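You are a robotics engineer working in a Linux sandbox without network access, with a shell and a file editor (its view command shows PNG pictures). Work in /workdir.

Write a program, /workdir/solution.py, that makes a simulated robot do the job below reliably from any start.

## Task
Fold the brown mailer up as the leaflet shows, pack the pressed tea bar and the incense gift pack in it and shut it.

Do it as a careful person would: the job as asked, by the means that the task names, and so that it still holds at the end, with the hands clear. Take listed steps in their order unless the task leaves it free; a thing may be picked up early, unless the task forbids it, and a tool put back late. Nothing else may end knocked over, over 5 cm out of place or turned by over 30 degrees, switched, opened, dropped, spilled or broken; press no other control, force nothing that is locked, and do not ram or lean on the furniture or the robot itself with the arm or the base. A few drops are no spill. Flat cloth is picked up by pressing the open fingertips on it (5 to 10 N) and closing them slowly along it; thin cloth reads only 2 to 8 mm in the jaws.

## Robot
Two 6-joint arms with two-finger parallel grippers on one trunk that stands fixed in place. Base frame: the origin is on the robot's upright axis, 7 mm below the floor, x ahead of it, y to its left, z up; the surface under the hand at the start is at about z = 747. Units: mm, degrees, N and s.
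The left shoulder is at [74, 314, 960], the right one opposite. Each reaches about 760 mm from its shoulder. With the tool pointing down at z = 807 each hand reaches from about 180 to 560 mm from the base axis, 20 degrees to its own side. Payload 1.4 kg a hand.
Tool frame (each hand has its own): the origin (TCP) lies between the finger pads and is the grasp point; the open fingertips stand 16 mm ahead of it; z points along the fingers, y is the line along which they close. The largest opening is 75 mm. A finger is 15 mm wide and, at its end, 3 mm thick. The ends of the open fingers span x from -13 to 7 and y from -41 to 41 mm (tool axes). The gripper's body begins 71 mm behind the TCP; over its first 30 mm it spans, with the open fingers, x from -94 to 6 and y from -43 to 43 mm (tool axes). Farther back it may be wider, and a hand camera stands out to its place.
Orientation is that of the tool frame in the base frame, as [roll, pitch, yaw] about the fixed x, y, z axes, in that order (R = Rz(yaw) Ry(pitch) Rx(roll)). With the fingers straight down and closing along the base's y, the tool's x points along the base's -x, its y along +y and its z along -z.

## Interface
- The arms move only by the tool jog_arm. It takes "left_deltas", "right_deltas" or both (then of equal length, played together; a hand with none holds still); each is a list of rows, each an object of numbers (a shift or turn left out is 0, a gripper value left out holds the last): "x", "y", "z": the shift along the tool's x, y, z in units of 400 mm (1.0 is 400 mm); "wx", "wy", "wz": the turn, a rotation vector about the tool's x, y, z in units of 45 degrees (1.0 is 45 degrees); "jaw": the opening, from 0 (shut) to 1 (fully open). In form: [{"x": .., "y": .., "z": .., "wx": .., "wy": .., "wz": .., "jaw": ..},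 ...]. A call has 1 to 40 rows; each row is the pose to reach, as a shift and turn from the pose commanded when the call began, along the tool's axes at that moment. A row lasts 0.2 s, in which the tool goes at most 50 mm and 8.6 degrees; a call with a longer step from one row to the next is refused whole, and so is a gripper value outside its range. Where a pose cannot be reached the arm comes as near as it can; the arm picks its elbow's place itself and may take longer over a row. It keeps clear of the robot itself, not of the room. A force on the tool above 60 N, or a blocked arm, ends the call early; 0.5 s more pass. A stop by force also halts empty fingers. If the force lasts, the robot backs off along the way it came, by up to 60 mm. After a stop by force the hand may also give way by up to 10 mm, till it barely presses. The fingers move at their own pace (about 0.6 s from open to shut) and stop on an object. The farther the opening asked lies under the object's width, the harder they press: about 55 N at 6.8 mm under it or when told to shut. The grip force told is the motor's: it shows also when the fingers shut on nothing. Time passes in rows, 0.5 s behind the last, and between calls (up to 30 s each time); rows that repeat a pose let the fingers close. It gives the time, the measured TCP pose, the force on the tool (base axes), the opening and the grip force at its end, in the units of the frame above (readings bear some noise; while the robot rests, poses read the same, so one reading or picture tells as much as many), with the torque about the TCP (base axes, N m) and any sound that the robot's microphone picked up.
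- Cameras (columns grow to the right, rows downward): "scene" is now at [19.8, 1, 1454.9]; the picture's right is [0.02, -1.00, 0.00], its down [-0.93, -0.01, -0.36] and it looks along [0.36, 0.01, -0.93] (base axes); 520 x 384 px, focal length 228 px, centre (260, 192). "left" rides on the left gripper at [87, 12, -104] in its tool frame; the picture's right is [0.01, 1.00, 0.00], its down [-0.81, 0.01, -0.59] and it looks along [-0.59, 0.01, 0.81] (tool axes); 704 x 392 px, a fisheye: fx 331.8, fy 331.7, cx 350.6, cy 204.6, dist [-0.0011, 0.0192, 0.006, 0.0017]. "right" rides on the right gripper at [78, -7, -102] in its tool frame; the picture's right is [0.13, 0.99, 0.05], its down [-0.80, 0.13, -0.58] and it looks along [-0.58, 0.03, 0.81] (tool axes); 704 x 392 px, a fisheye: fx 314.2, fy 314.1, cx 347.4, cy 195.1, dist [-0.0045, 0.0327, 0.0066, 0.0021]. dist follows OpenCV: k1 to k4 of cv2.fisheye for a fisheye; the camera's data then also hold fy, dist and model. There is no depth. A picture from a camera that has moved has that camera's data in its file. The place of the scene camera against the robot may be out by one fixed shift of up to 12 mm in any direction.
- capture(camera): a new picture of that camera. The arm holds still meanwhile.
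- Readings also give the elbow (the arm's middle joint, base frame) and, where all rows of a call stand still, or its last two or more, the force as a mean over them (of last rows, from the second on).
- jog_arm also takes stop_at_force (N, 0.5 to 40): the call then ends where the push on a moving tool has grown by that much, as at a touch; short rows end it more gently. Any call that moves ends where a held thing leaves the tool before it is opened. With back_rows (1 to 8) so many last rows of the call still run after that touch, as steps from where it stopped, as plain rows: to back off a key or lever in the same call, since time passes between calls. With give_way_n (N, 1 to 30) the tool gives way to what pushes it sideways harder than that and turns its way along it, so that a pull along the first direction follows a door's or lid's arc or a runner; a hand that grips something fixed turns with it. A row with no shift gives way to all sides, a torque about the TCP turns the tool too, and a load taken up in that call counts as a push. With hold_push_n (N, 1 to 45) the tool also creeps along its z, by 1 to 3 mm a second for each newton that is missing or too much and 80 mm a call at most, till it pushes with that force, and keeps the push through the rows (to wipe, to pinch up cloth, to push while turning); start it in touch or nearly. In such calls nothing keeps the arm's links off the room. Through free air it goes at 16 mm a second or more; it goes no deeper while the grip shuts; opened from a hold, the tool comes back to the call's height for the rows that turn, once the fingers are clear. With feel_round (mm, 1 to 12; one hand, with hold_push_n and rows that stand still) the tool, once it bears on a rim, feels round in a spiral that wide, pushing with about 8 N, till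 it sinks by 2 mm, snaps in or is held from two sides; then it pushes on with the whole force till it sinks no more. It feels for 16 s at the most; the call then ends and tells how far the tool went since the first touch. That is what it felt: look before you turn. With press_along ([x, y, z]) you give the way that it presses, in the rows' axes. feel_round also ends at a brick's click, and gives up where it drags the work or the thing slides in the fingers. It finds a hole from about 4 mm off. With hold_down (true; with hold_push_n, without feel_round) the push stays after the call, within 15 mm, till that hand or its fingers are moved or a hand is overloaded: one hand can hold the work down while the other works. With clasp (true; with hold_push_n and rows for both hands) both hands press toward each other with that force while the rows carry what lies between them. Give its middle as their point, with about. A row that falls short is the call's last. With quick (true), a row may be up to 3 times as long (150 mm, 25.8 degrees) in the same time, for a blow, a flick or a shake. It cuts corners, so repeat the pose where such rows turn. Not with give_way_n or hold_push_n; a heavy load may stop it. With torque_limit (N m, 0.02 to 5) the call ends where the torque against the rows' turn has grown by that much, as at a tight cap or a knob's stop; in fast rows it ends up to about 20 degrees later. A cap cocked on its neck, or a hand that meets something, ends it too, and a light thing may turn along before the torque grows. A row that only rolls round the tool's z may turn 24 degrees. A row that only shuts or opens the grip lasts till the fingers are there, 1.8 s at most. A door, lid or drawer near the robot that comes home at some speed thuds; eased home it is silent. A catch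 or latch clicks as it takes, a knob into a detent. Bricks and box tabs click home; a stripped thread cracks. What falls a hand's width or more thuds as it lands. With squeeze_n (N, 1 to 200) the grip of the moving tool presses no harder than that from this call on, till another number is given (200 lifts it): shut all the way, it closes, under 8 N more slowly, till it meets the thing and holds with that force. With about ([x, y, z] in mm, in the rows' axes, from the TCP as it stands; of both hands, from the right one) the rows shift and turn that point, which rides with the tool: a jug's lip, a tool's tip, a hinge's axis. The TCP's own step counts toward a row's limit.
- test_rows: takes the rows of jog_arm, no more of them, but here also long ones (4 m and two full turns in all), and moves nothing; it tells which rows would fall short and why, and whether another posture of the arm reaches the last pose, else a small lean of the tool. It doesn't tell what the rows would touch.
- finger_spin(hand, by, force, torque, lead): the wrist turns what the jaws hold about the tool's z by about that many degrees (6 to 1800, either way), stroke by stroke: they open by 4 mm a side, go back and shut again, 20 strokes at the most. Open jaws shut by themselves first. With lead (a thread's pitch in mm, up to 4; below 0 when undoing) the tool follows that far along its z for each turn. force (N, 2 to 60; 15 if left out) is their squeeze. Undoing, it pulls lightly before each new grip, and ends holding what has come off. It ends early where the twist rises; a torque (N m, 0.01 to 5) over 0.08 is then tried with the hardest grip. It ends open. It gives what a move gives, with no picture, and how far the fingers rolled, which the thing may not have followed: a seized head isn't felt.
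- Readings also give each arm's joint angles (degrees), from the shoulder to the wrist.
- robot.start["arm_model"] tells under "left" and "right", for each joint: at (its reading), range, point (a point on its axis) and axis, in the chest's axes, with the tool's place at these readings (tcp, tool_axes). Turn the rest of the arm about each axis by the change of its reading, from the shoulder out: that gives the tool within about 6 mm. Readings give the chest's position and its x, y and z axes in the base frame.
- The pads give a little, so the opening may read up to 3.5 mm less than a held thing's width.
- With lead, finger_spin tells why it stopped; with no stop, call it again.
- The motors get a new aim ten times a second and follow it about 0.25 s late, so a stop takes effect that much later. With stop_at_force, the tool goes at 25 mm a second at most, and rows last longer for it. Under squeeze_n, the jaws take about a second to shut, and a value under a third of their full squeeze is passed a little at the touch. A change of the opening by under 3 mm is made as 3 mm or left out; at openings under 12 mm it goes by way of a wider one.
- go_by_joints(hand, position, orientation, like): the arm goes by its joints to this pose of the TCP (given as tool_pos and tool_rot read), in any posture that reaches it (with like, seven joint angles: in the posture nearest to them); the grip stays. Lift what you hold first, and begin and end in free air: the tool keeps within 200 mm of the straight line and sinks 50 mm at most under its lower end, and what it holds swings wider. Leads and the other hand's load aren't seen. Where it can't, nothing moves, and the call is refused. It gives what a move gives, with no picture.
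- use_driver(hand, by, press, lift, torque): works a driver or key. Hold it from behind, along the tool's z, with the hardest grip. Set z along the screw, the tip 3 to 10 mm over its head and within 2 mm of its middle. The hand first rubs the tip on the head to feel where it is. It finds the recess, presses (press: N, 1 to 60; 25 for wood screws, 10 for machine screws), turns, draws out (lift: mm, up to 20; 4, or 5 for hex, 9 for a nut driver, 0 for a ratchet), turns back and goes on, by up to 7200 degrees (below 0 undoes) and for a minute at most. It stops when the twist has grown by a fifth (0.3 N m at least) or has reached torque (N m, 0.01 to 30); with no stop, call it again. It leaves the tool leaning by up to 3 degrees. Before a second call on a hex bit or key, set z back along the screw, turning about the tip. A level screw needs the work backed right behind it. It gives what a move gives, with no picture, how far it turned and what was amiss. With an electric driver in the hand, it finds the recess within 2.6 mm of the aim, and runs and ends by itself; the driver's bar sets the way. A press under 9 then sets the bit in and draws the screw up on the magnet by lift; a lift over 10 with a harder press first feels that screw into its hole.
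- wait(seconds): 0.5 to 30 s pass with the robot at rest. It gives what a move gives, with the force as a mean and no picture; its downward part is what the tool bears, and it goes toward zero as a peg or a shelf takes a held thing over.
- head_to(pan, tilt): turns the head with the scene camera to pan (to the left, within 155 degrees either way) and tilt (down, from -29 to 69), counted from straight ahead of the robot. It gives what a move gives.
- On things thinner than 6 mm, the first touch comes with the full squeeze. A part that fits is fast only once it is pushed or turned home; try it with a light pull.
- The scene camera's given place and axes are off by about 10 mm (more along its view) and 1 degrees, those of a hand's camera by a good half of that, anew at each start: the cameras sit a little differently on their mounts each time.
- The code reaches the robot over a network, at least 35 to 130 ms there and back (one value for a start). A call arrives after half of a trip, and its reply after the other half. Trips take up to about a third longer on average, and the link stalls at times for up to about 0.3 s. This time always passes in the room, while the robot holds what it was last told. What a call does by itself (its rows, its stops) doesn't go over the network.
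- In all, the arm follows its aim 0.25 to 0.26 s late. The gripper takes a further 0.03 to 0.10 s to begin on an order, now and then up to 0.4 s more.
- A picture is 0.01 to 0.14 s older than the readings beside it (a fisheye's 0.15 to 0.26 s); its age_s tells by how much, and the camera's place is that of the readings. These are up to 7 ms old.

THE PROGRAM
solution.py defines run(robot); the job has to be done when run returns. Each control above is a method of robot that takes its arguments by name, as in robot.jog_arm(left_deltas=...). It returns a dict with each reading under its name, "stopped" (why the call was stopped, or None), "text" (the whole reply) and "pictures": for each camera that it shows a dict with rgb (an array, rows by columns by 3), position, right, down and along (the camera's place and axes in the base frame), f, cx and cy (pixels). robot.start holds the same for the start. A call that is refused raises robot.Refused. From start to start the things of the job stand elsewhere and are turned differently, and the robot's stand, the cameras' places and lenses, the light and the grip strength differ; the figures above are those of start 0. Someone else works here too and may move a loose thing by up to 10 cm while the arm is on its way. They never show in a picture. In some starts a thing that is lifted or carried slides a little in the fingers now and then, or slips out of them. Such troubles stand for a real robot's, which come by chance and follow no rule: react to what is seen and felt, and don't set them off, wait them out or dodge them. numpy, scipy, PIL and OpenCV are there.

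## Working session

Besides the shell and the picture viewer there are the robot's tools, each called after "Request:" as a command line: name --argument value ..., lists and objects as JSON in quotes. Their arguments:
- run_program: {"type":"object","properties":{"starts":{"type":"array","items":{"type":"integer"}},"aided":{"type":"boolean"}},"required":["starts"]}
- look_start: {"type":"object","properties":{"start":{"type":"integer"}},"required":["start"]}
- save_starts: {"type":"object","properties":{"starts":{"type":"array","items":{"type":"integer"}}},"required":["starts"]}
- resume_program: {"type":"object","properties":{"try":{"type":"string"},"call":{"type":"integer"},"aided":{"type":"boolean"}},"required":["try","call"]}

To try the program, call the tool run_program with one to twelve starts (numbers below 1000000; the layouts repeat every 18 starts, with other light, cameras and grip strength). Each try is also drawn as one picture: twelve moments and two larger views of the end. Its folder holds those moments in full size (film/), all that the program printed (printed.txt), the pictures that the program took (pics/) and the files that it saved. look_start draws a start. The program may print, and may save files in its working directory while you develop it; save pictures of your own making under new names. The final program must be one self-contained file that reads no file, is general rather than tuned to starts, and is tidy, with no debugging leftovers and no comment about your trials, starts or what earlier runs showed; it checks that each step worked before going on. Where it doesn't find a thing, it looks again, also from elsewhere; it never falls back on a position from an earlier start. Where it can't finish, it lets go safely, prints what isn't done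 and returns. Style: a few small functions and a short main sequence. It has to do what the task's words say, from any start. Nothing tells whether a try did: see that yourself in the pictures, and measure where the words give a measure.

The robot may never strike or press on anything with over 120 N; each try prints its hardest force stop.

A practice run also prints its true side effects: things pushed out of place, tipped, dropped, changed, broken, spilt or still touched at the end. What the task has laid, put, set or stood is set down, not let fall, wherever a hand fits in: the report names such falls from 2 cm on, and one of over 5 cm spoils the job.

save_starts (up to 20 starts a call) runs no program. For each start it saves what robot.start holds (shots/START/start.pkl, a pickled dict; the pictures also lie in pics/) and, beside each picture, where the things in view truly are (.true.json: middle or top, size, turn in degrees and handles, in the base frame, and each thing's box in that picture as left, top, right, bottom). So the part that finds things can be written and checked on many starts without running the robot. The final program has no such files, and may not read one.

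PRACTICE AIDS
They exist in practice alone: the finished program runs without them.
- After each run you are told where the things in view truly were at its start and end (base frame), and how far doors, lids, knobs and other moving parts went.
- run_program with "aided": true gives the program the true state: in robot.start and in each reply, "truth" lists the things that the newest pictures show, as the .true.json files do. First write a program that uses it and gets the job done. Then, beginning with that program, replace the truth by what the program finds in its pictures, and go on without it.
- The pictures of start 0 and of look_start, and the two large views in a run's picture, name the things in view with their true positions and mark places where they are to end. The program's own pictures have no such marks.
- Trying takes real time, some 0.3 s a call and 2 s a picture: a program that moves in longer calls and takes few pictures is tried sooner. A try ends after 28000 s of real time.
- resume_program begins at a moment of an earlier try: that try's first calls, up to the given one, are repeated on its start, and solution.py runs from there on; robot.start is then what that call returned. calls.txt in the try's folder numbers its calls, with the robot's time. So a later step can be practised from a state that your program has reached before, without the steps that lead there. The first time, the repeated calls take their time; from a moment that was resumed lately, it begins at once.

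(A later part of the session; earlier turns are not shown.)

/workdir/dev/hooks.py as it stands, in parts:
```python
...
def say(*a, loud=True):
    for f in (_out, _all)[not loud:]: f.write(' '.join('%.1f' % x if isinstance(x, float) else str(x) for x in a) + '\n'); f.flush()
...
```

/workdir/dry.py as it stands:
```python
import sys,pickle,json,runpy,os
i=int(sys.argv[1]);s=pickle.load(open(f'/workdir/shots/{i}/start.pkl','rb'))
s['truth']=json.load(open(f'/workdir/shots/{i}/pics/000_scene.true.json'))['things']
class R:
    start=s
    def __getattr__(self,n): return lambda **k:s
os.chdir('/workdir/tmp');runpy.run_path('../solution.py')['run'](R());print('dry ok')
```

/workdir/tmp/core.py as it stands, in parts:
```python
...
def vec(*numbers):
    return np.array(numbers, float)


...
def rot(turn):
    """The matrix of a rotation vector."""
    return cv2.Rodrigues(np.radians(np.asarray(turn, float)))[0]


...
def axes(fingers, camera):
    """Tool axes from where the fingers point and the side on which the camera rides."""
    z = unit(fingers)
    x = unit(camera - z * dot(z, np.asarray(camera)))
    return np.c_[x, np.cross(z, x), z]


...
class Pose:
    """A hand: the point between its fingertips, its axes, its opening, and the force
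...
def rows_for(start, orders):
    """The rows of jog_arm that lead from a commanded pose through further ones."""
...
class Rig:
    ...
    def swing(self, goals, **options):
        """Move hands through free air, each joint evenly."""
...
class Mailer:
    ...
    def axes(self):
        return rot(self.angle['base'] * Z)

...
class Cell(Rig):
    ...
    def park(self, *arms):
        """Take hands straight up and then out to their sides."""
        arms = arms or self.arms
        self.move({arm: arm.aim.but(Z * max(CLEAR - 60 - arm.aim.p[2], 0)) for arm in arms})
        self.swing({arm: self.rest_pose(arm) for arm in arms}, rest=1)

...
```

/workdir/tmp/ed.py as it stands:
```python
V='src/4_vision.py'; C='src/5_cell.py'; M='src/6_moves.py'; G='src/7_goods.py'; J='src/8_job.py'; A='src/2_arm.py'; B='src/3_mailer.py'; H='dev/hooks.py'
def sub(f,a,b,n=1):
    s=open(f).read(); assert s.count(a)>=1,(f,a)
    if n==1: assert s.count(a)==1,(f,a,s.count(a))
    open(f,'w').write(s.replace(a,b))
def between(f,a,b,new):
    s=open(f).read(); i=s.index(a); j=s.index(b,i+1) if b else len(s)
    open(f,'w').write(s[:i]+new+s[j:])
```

```bash
cd /workdir
cat > a <<'E'
#!/bin/bash
awk -v a=$2 -v b=$3 '$1+0>0{n=$1} n>=a&&n<=b' /workdir/runs/$1*/all.txt | cut -c1-200 | sed 's/  */ /g;s/\[ /[/g'
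E
chmod +x a; ./a 049_start10 316 346; echo; ./a 049_start6 331 360; echo; ./a 049_start17 275 306
```

```text
316 | 
MARK ears 316
== roll the side walls over them t 740.7
> get_under 1 @316
317 l[-35.7 -58.3 90.8] F[-2 -2 0] g50.5/0 r[236.5 -11.9 49.1] F[0 1 0] g0.0/44 | 
319 l[-36.3 -59.7 28.7] F[-1 0 2] g2.3/60 r[233.5 -14.2 2.5] F[1 0 0] g0.0/44 | F=84 M(380, 12, 750, -89, 0)
320 l[-40.8 -61.3 39.8] F[1 1 0] g2.3/60 | F=82 Lo=3 M(379, 15, 762, -89, 5)
 pic 84 r
322 r[206.9 -12.4 4.4] F[1 1 -1] g0.0/44 | M(379, 15, 761, -89, 5)
323 l[-35. -60.1 100.6] F[1 0 -1] g50.2/0 | Ri=2 Rt=2 Ro=3 Lo=1 M(379, 19, 755, -89, 5)
324 l[-174.9 -59.2 131.4] F[1 2 0] g50.2/0 | M(379, 20, 755, -89, 5)
> press_ears -1 @324
325 l[-169.3 8.1 101.7] F[1 -1 1] g57.4/0 | M(379, 21, 755, -89, 5)
326 l[-77.8 4.9 70.3] F[0 0 1] g57.4/0 | 
327 l[-81.2 5.9 51.1] F[-2 -2 20] g25.1/0 | Lbe=88 B=88 F=87 M(388, 24, 750, -91, 0)
> roll_side 1 @327
328 r[115. -9.6 98.3] F[1 1 -2] g0.0/44 | Ri=6 Rt=7 Ro=71 Rbe=87
329 r[103.4 -8.3 85.9] F[1 1 -1] g34.2/0 | Lfe=93 Ro=87 Rbe=89
330 r[92.6 -4.9 67.4] F[4 -3 4] g63.8/0 | Rt=29 Ri=13 Lbe=89 Ro=90 Rbe=90
331 r[80.5 -4.4 56.1] F[2 -2 2] g54.0/0 | Rt=68 Ri=12
332 r[71.9 -0.1 45.6] F[2 -1 1] g47.1/0 | Rt=96 Ri=10
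333 r[71.4 2.2 37.7] F[1 -1 2] g39.1/0 | Rt=98 Ri=29 Ro=89 Lfe=94
334 r[75.7 2.4 29.2] F[1 -2 2] g29.3/1 | Ri=51 Rfe=90
335 r[77.9 2.1 22.5] F[-1 -1 5] g23.6/1 | Ri=62
336 r[79.3 2. 22.7] F[4 -3 10] g19.4/34 | Ri=77 Rt=88
337 r[79.2 1.9 22.7] F[2 -2 9] g19.4/19 | Ri=78 Rt=87
 pic 85 s
339 | Ri=80 Rt=86
340 r[80.2 2.1 22.6] F[3 -2 10] g16.0/36 | Ri=93 Ro=90 Rt=76
341 r[179.8 -8.9 119.4] F[-1 1 1] g39.9/0 | Rt=55 Ri=50
> press_home 1 @341
342 r[167.2 -17. 102.7] F[-1 0 0] g39.9/0 | Ro=51
343 r[78.4 -20.4 74.9] F[0 -1 1] g39.9/0 | Ri=52 Rt=58 Rfe=87 Ro=50 Rbe=86
344 r[82. -22.1 60.6] F[2 -3 22] g39.9/0 | Ri=58 Rfe=90 Rt=63 Ro=46 Rbe=88
345 l[-146.1 5.2 134.6] F[0 -1 0] g26.2/0 r[147.2 -17.6 151.3] F[-1 0 -1] g39.9/0 | Ri=50 Rt=55 Lbe=85 Lfe=92 Rbe=86 B=80
346 l[-279.2 30.1 150.8] F[1 0 -2] g74.9/0 r[280.3 29.3 152.9] F[1 -1 -1] g74.9/0 | 
 look 349 pics 86 (868, [0, 0, 0]) [397.2 17.7] -91 err [9.2 -6.3] -0.3 Rt=-13 Ri=13 Lfe=6 | true F=87 B=80 Ro=47 Rt=55 Ri=50
> press_ears -1 @349

331 | 
MARK ears 331
== roll the side walls over them t 876.5
> get_under 1 @331
332 l[-36.2 -61.3 90.3] F[-2 0 1] g49.7/0 r[235.7 -13.7 48.7] F[0 -1 2] g0.0/37 | 
334 l[-36.6 -58.4 28.4] F[0 1 0] g2.1/52 r[233.3 -14.8 3. ] F[0 0 1] g0.0/37 | F=84 M(375, 9, 744, -89, 0)
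335 l[-39.5 -61.4 39.4] F[2 1 0] g2.1/52 | F=82 Lo=4 M(372, 9, 756, -90, 6)
 pic 77 r
337 r[205.8 -11.7 4.5] F[0 1 -1] g0.0/37 | M(372, 10, 756, -90, 6)
338 l[-36. -60. 99.7] F[2 0 -1] g50.1/0 | Ri=3 Rt=3 F=84 Ro=4 Lo=1 M(372, 12, 749, -90, 4)
339 l[-174.5 -62.4 130.7] F[2 2 0] g50.1/0 | 
> press_ears -1 @339
340 l[-168.8 7.5 102.2] F[0 0 1] g58.5/0 | M(373, 13, 749, -90, 5)
341 l[-80.3 3.9 67.4] F[0 0 2] g58.5/0 | M(373, 14, 750, -90, 5)
342 l[-82.6 -3.4 47.5] F[-3 -4 20] g25.1/0 | Lbe=85 Ro=6 B=92 F=87 M(373, 14, 744, -90, 0)
> roll_side 1 @342
343 r[121.6 -8.8 93.8] F[3 -1 -2] g0.0/37 | Ri=-4 Rt=-2 Lfe=93 Lbe=90 Ro=72 Lo=3 Rbe=89 M(373, 14, 750, -90, 3)
344 r[114.8 -7.4 81.8] F[11 -2 4] g34.3/0 | Rt=-10 Ri=-10 Ro=78 Lfe=99 Lbe=98 Lo=8 M(373, 15, 758, -90, 8)
345 r[101.4 2. 73.6] F[15 -6 8] g63.8/0 | Rt=-12 Ri=-8 Lbe=131 Lfe=97 M(384, 38, 759, -91, 9)
346 r[89.9 -9.1 47.3] F[3 -2 1] g53.2/0 | Rt=1 Ri=1 Lbe=147 Ro=78 Lfe=116 F=93 Rw=-2 M(381, 59, 744, -95, 0)
347 r[81.4 -8.3 38. ] F[2 0 1] g46.1/0 | Rt=4 Ro=85 Rfe=89 Ri=4 Rw=-3
348 r[85.8 -8.9 25.9] F[4 -2 2] g38.7/0 | Ro=87 Rt=7 Ri=6
349 r[89.6 -7.2 19.1] F[3 -1 1] g28.6/0 | Lo=1
350 r[90.1 -8.4 12.1] F[0 -1 3] g24.6/0 | Rt=6 Ri=5
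351 r[90. -8.2 12. ] F[0 0 2] g14.6/0 | 
352 r[89.8 -7.9 11.9] F[0 0 2] g0.0/21 | 
 pic 78 s
354 | 
355 r[89.8 -8. 11.8] F[0 -1 3] g13.0/0 | 
356 r[178.8 -8.9 120.3] F[-1 2 1] g39.9/0 | Ri=2 Rt=2
> press_home 1 @356
357 r[167.9 -18.9 102.6] F[-1 0 0] g39.9/0 | 
358 r[78.2 -20.3 74. ] F[0 0 1] g39.9/0 | Ro=89 Rbe=90
359 r[110.3 -45.6 4.2] F[2 -1 11] g39.8/0 | 
360 l[-148.7 6.3 133.6] F[0 0 -3] g26.5/0 r[146.5 -18.5 148.9] F[-1 0 -1] g39.9/0 | Lfe=88 Lbe=88 Rt=1 Rw=-1 F=84 B=82 M(384, 78, 744, -94, 0)

275 l[-36.6 -61.6 89.9] F[0 0 1] g49.7/0 r[235.9 -11.5 49.8] F[0 0 1] g0.0/41 | 
277 l[-37.2 -61.2 29.7] F[0 0 1] g2.2/58 r[233.8 -9.9 4.9] F[0 -1 1] g0.0/41 | F=85 Lid=0 M(401, 15, 735, -90, 0)
278 l[-40.6 -61.4 40.2] F[2 2 -1] g2.2/58 | F=83 Lo=4 M(401, 16, 746, -90, 5)
 pic 72 r
280 r[206.6 -10.6 4.1] F[1 2 -2] g0.0/41 | 
281 l[-35.3 -59.6 101.3] F[-1 -1 -1] g50.2/0 | Ri=3 Rt=3 Ro=4 Lo=1 M(401, 19, 740, -90, 4)
282 l[-174.9 -60.7 130.7] F[2 2 0] g50.2/0 | M(401, 20, 740, -90, 4)
> press_ears -1 @282
283 l[-168.4 7.8 102.4] F[1 0 0] g59.0/0 | M(402, 21, 740, -91, 4)
284 l[-78.4 3.3 70. ] F[-1 0 0] g59.0/0 | M(402, 22, 740, -91, 4)
285 l[-81.7 -2.2 48.5] F[-2 -1 19] g25.7/0 | Lbe=86 Ro=6 F=90 B=88 Lid=-0 M(404, 22, 735, -91, 0)
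> roll_side 1 @285
286 r[113.5 -9.4 98. ] F[2 0 -1] g0.0/41 | Ri=6 Rt=7 Ro=74 Rbe=88 M(404, 22, 736, -91, 0)
287 r[102. -8.5 84.3] F[2 2 -1] g34.3/0 | Ro=90 Rfe=90 Rbe=90
288 r[88.9 -4.5 69.3] F[3 -2 3] g64.3/0 | Rt=34 Ri=13 M(405, 22, 735, -91, 0)
289 r[77.3 -2.9 58.7] F[2 -2 3] g54.5/0 | Rt=65 Ri=12
290 r[71.9 -1.8 46. ] F[1 -1 2] g46.3/1 | Rt=96 Ri=10
291 r[74.3 0.2 34.6] F[1 -1 2] g39.6/0 | Ri=33 Rt=99
292 r[79. -0.3 25.2] F[0 -3 2] g30.0/0 | Ri=55
293 r[80.1 -0.6 23.6] F[0 -2 9] g23.5/7 | Ri=61
294 r[83.8 -0.2 24.8] F[1 0 1] g12.7/8 | Ri=104 Rt=71 Lbe=85 F=87 B=82 M(405, 23, 735, -91, 0) stopped in row 4 (right hand): the held thing left the tool; the commanded pose is now the measured one
295 l[-78.9 -2.5 53.7] F[-1 -3 20] g25.7/0 r[84.3 0. 23.1] F[0 -1 8] g14.2/8 | Ri=100 Ro=89 Rt=73 Lbe=84 B=84
296 r[86.4 -0.1 22.3] F[0 -3 7] g8.6/34 | Ri=106 Rt=74
 pic 73 s
298 | 
299 r[87.3 -5.2 11.9] F[-1 0 2] g12.7/0 | Ri=100 Rt=80
300 r[180.4 -9.9 118. ] F[0 1 0] g39.6/0 | 
> press_home 1 @300
301 | 
302 r[169.9 -16.5 103. ] F[0 -1 0] g39.6/0 | M(405, 22, 735, -91, 0)
303 r[78.8 -19.9 73.3] F[-1 0 2] g39.6/0 | 
304 r[82.1 -24. 58. ] F[-1 -2 22] g39.6/0 | Rt=92 Ri=89 heard: click, click
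305 l[-150. 6.6 129.2] F[0 0 -1] g26.6/0 r[147. -19.4 151.4] F[0 -1 -1] g39.6/0 | Rt=90 F=88 B=87 M(406, 22, 735, -91, 0)
306 | 
```

```bash
cd /workdir && ./a 049_start6 78 104; ./a 049_start6 162 169; echo; ./a 049_start10 96 121; echo;  ./a 049_start17 94 101
```

```text
78 r[-65.2 -78. 76.8] F[0 -2 1] g75.0/0 | 
80 r[-64.5 -83.9 3. ] F[-1 0 6] g74.9/0 | 
81 r[-67.8 -82.3 -9.1] F[0 3 28] g65.9/2 | M(415, -38, 744, 109, 0)
82 r[-64.5 -78.8 -8.3] F[-1 1 29] g55.6/10 | M(417, -38, 744, 109, 0)
83 r[-65.3 -81.3 15.1] F[0 -5 22] g55.6/9 | F=33
84 r[-64.3 -79.2 2.5] F[0 1 26] g55.8/10 | F=16
85 r[-64.6 -80.2 2.9] F[1 1 26] g60.2/0 | F=13
86 r[-60.7 -75.9 8.2] F[1 6 1] g74.8/0 | M(416, -38, 744, 109, 0)
87 r[-67.4 -81.3 -7.2] F[1 -2 28] g66.7/6 | M(417, -38, 744, 109, 0)
88 r[-64.2 -79.2 -5.3] F[0 -5 29] g57.3/10 | M(419, -37, 744, 109, 0)
89 r[-66.7 -80.2 13.5] F[1 -6 23] g55.8/8 | F=47
90 r[-65.7 -78.4 1.8] F[1 2 27] g56.6/12 | F=30
91 r[-65.8 -79.4 2.2] F[0 1 27] g60.8/0 | F=23
92 r[-62. -75.9 7.9] F[0 5 0] g75.0/0 | M(418, -37, 744, 109, 0)
93 r[-65.7 -75.4 74.4] F[0 4 0] g75.0/0 | 
push right [-65. -54. 1.5] [1. 0. 0.] 0
94 l[471.4 20.3 218.7] F[-1 -1 0] g75.0/0 | 
95 l[471.4 20.3 218.7] F[0 -1 1] g75.0/0 | 
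96 r[-65.1 -81.3 72.8] F[0 -4 0] g75.0/0 | 
97 l[44.4 -11.5 81.6] F[1 1 1] g0.0/40 | 
98 l[42.6 -11.8 4.4] F[2 2 2] g0.0/40 | F=15
99 l[46.6 -13.2 -1.2] F[0 2 21] g0.0/40 | 
100 r[-64.8 -81.6 5.2] F[-1 -1 1] g75.0/0 | 
101 r[-65.2 34.1 28.3] F[0 -2 0] g35.2/0 | F=19 Rfe=-2 M(409, -36, 744, 104, 0)
102 | 
103 r[-64. -69. 88.5] F[0 -2 0] g59.5/0 | 
104 l[109.5 -29.4 87.9] F[-1 1 -1] g0.0/40 | 
162 l[46.2 -10.4 81.9] F[0 1 1] g0.0/36 | 
163 l[38.6 -22.4 11.7] F[1 1 2] g0.0/36 | F=38 M(413, -32, 745, 99, 1)
164 l[46.4 -21.8 -3.1] F[-1 0 20] g0.0/36 | F=30 Rfe=-1 M(412, -32, 744, 101, 0)
165 r[-63.8 -82.2 5.9] F[1 -3 0] g74.8/0 | 
166 r[-74.2 -11.5 25.7] F[-1 -5 -4] g35.4/4 | F=39 Rfe=-3 Ro=1 Rbe=1 M(370, -10, 745, 76, 1)
167 | M(369, -9, 745, 75, 0)
168 r[-65.2 -68. 92.3] F[0 -1 -1] g60.1/0 | F=35 M(369, -9, 744, 75, 0)
169 l[111.4 -18.5 88.5] F[0 1 -1] g0.0/36 | Rfe=-2 F=47 Rw=1

97 r[30.7 -83. 2. ] F[-2 2 6] g74.9/0 | 
98 r[32.8 -81.7 -4.1] F[0 -5 28] g67.6/8 | M(408, -32, 750, -145, 0)
99 r[38. -80.9 -3.2] F[1 -4 28] g67.6/8 | 
100 r[36.7 -80.4 17.3] F[1 -4 30] g64.6/11 | F=36
101 r[35.5 -82.1 7.8] F[1 0 27] g65.4/14 | F=19
102 r[35.4 -82.4 7.8] F[1 -1 28] g69.5/0 | F=17
103 r[35.2 -80.7 7.2] F[3 1 1] g73.3/0 | 
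104 r[33.6 -83. -4.8] F[0 -5 29] g66.1/2 | M(407, -30, 750, -145, 0)
105 r[38. -81.8 -3.6] F[1 -5 30] g63.8/15 | 
106 r[36.2 -81.5 16.9] F[3 -3 29] g57.8/10 | F=54
107 r[35.4 -83.6 7.1] F[1 0 26] g58.1/13 | F=36
108 r[35.1 -83.9 7.1] F[1 0 27] g62.7/0 | F=27
109 r[34.9 -80.8 6.6] F[4 2 1] g74.9/0 | M(408, -31, 750, -145, 0)
110 r[30.3 -84. 76. ] F[0 0 -1] g74.9/0 | 
push left [-30. -54. 1.5] [1. 0. 0.] 8
111 r[30. -84.2 153.7] F[4 1 -1] g74.9/0 | 
112 r[341.4 203.4 214.4] F[0 1 1] g74.9/0 | 
113 l[-26.9 -82.6 77.6] F[1 -3 0] g74.9/0 | 
114 r[31.6 19.1 79.9] F[1 0 1] g0.0/46 | 
115 r[33.9 16.1 6.1] F[1 0 3] g0.0/46 | M(408, -30, 750, -145, 0)
116 r[36.4 19.5 1. ] F[-1 -2 21] g0.0/46 | 
117 l[-26.8 -83.3 4.2] F[0 -1 1] g74.9/0 | 
118 l[-35.4 -16. 39.9] F[1 -10 -1] g35.3/3 | F=91 M(422, -44, 750, -153, 0)
119 | F=92
120 l[-29.4 -69.9 93.8] F[1 -1 0] g60.0/0 | F=53
121 r[72.7 71.8 89.2] F[0 -2 -2] g0.0/46 | 

94 l[-29.2 -82.7 80. ] F[0 0 -1] g74.9/0 | 
95 r[44.8 -1.4 83.3] F[2 -2 1] g0.0/44 | 
96 r[43.6 -2.9 3.8] F[1 -2 2] g0.0/43 | 
97 r[47.8 -4.8 -2.3] F[-3 2 19] g0.0/44 | 
98 l[-30.4 -84.4 4.6] F[0 0 1] g74.9/0 | 
99 l[-30.8 -21.6 37.8] F[-2 -7 -1] g35.0/2 | F=111 M(398, 37, 735, -89, 0)
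100 | 
101 l[-33.5 -68.4 96.5] F[-1 0 0] g59.5/0 | F=66
```

```bash
cd /workdir && ./a 049_start15 99 105; grep -n "^10[0-4]" runs/049_start15/calls.txt | cut -c1-300; cat > dev/p1.py <<'E'
def trial(c):
    c.park()
    for arm,y in ((c.left,-60),(c.left,60)):
      for cam in (Y,-Y,-X):
        c.swing({arm:Pose(vec(330,y,900),axes(-Z,cam))})
        for lean in (0,12,-8):
          o=[]
          for z in (700,725,750,780,810,840):
            xs=np.arange(330,150,-5.)
            r=c.robot.r.test_rows(left_deltas=rows_for(arm.command,[Pose(vec(x,y,z),rot(lean*Y)@axes(-Z,cam)) for x in xs]))
            if z==750 and lean==0 and y<0: say(r['text'][:500])
            m=re.search(r'rows? (\d+)',r['text']); o.append('%d:%s%s'%(z,m and xs[int(m[1])-1],'b' if 'body' in r['text'] else ''))
          say(y,cam,lean,*o)
E
./mk p1
```

```text
99 r[279.9 26.4 152.1] F[-1 0 -1] g75.1/0 | 
100 r[366.6 -65.9 215.8] F[0 -1 -2] g75.1/0 | 
pry left [65. -54. 1.5] [-1. 0. 0.]
101 l[58.1 -83.3 76.8] F[-1 0 0] g75.1/0 | 
103 l[59.3 -84.7 74.8] F[-2 -1 0] g75.1/0 | left hand out of reach, approached as far as the arm can: row 1 (row 1: the arm would meet the robot's body; short by 14.0 mm and 0.0 degrees)
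MISHAP a hand fell short
104 l[63.9 -87.7 142.8] F[-4 0 -1] g75.1/0 | 
105 r[368. -66.2 222.8] F[1 1 0] g75.1/0 | 
100:100 147.7 s jog_arm
101:101 150.5 s jog_arm
102:102 150.5 s capture
103:103 151.3 s jog_arm
104:104 153.3 s jog_arm
```

Request:
run_program --starts '[15]' --aided true

```text
start 15: the program ran to its end; ended at 9 s after 22 calls; force stops 0; side effects: none; picture: runs/050_start15/film.png
truly, at the start (base frame, mm): brown mailer middle [311.0, -31.0, 749.0], turned -88.0 degrees; pressed tea bar middle [225.0, 351.0, 756.0], turned -180.0 degrees; brown mailer inside top [315.0, -31.0, 750.0], turned -88.0 degrees; incense gift pack middle [577.0, -173.0, 756.0], turned 33.0 degrees; brown mailer left inner wall middle [303.0, 162.0, 749.0], turned to 0.0 degrees (shut 90.0, open 0.0); brown mailer left wall top middle [304.0, 130.0, 749.0], turned to 0.0 degrees (shut 90.0, open 0.0); brown mailer left outer wall middle [306.0, 97.0, 749.0], turned to -0.0 degrees (shut 90.0, open 0.0); brown mailer left back ear middle [388.0, 91.0, 749.0], turned to 0.0 degrees (shut 90.0, open 0.0); brown mailer left front ear middle [224.0, 84.0, 749.0], turned to -0.0 degrees (shut 90.0, open 0.0); brown mailer left lid wing middle [472.0, 84.0, 749.0], turned to 0.0 degrees (shut 90.0, open 0.0); brown mailer right inner wall middle [318.0, -224.0, 749.0], turned to 0.0 degrees (shut 90.0, open 0.0); brown mailer back wall middle [394.0, -28.0, 749.0], turned to -0.0 degrees (shut 90.0, open 0.0); brown mailer lid middle [476.0, -24.0, 749.0], turned to -0.0 degrees (shut 90.0, open 0.0); brown mailer right wall top middle [317.0, -192.0, 749.0], turned to 0.0 degrees (shut 90.0, open 0.0); brown mailer front wall middle [228.0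, -34.0, 749.0], turned to 0.0 degrees (shut 90.0, open 0.0); brown mailer right outer wall middle [316.0, -159.0, 749.0], turned to -0.0 degrees (shut 90.0, open 0.0)
truly, at the end (base frame, mm): brown mailer middle [311.0, -31.0, 749.0], turned -88.0 degrees; pressed tea bar middle [225.0, 351.0, 756.0], turned -180.0 degrees; brown mailer inside top [315.0, -31.0, 750.0], turned -88.0 degrees; incense gift pack middle [577.0, -173.0, 756.0], turned 33.0 degrees; brown mailer back wall middle [394.0, -28.0, 749.0], turned to -0.0 degrees (shut 90.0, open 0.0); brown mailer right outer wall middle [316.0, -159.0, 749.0], turned to -0.0 degrees (shut 90.0, open 0.0); brown mailer right back ear middle [398.0, -146.0, 749.0], turned to 0.0 degrees (shut 90.0, open 0.0); brown mailer front wall middle [228.0, -34.0, 749.0], turned to 0.0 degrees (shut 90.0, open 0.0); brown mailer right wall top middle [317.0, -192.0, 749.0], turned to 0.0 degrees (shut 90.0, open 0.0); brown mailer lid middle [476.0, -24.0, 749.0], turned to -0.0 degrees (shut 90.0, open 0.0); brown mailer right front ear middle [233.0, -153.0, 749.0], turned to -0.0 degrees (shut 90.0, open 0.0); brown mailer left back ear middle [388.0, 91.0, 749.0], turned to 0.0 degrees (shut 90.0, open 0.0); brown mailer left outer wall middle [306.0, 97.0, 749.0], turned to -0.0 degrees (shut 90.0, open 0.0); brown mailer right lid wing middle [481.0, -133.0, 749.0], turned to 0.0 degrees (shut 90.0, open 0.0); brown mailer right inner wall middle [318.0, -224.0, 749.0], turned to 0.0 degrees (shut 90.0, open 0.0); brown mailer left front ear middle [224.0, 84.0, 749.0], turned to -0.0 degrees (shut 90.0, open 0.0)
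truly, parts that move: brown mailer left inner wall turns from 90 (shut) to 0 (open) degrees: 0 at the start, 0 to 0 on the way, 0 at the end; brown mailer left wall top turns from 90 (shut) to 0 (open) degrees: 0 at the start, 0 to 0 on the way, 0 at the end; brown mailer left outer wall turns from 90 (shut) to 0 (open) degrees: -0 at the start, -0 to -0 on the way, -0 at the end; brown mailer left back ear turns from 90 (shut) to 0 (open) degrees: 0 at the start, 0 to 0 on the way, 0 at the end; brown mailer left front ear turns from 90 (shut) to 0 (open) degrees: -0 at the start, -0 to -0 on the way, -0 at the end; brown mailer left lid wing turns from 90 (shut) to 0 (open) degrees: 0 at the start, 0 to 0 on the way, 0 at the end; brown mailer right inner wall turns from 90 (shut) to 0 (open) degrees: 0 at the start, 0 to 0 on the way, 0 at the end; brown mailer back wall turns from 90 (shut) to 0 (open) degrees: -0 at the start, -0 to -0 on the way, -0 at the end
```

```bash
cd /workdir && cat runs/050*/out.txt
```

```text
left hand would fall short: row 23, 24, 25, 26, 27, 28, 29, 30, 31, 32, 33, 34, 35, 36 (row 23: the arm would meet the robot's body; short by 8.0 mm and 0.0 degrees; no clear posture reaches the last pose from here)
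-60 [0. 1. 0.] 0 700:200.0b 725:220.0b 750:220.0b 780:220.0b 810:210.0b 840:200.0b
-60 [0. 1. 0.] 12 700:200.0b 725:205.0b 750:205.0b 780:205.0b 810:200.0b 840:330.0
-60 [0. 1. 0.] -8 700:215.0b 725:235.0b 750:235.0b 780:235.0b 810:225.0b 840:205.0b
Traceback (most recent call last):
  File "solution.py", line 1754, in run
    trial(c)
    ~~~~~^^^
  File "solution.py", line 1799, in trial
    c.swing({arm:Pose(vec(330,y,900),axes(-Z,cam))})
    ~~~~~~~^^^^^^^^^^^^^^^^^^^^^^^^^^^^^^^^^^^^^^^^^
  File "solution.py", line 316, in swing
    self.play({arm: [(q, goals[arm]) for q in np.linspace(a, b, count + 1)[1:]]
    ~~~~~~~~~^^^^^^^^^^^^^^^^^^^^^^^^^^^^^^^^^^^^^^^^^^^^^^^^^^^^^^^^^^^^^^^^^^
  File "solution.py", line 275, in play
    orders[arm].append(arm.order(q, arm.way, aim))
                       ~~~~~~~~~^^^^^^^^^^^^^^^^^
  File "solution.py", line 201, in order
    raise Trouble(f'the {self.name} hand cannot reach {aim.p.round()}')
<run_path>.Trouble: the left hand cannot reach [330. -60. 900.]

END 4 | true 
```

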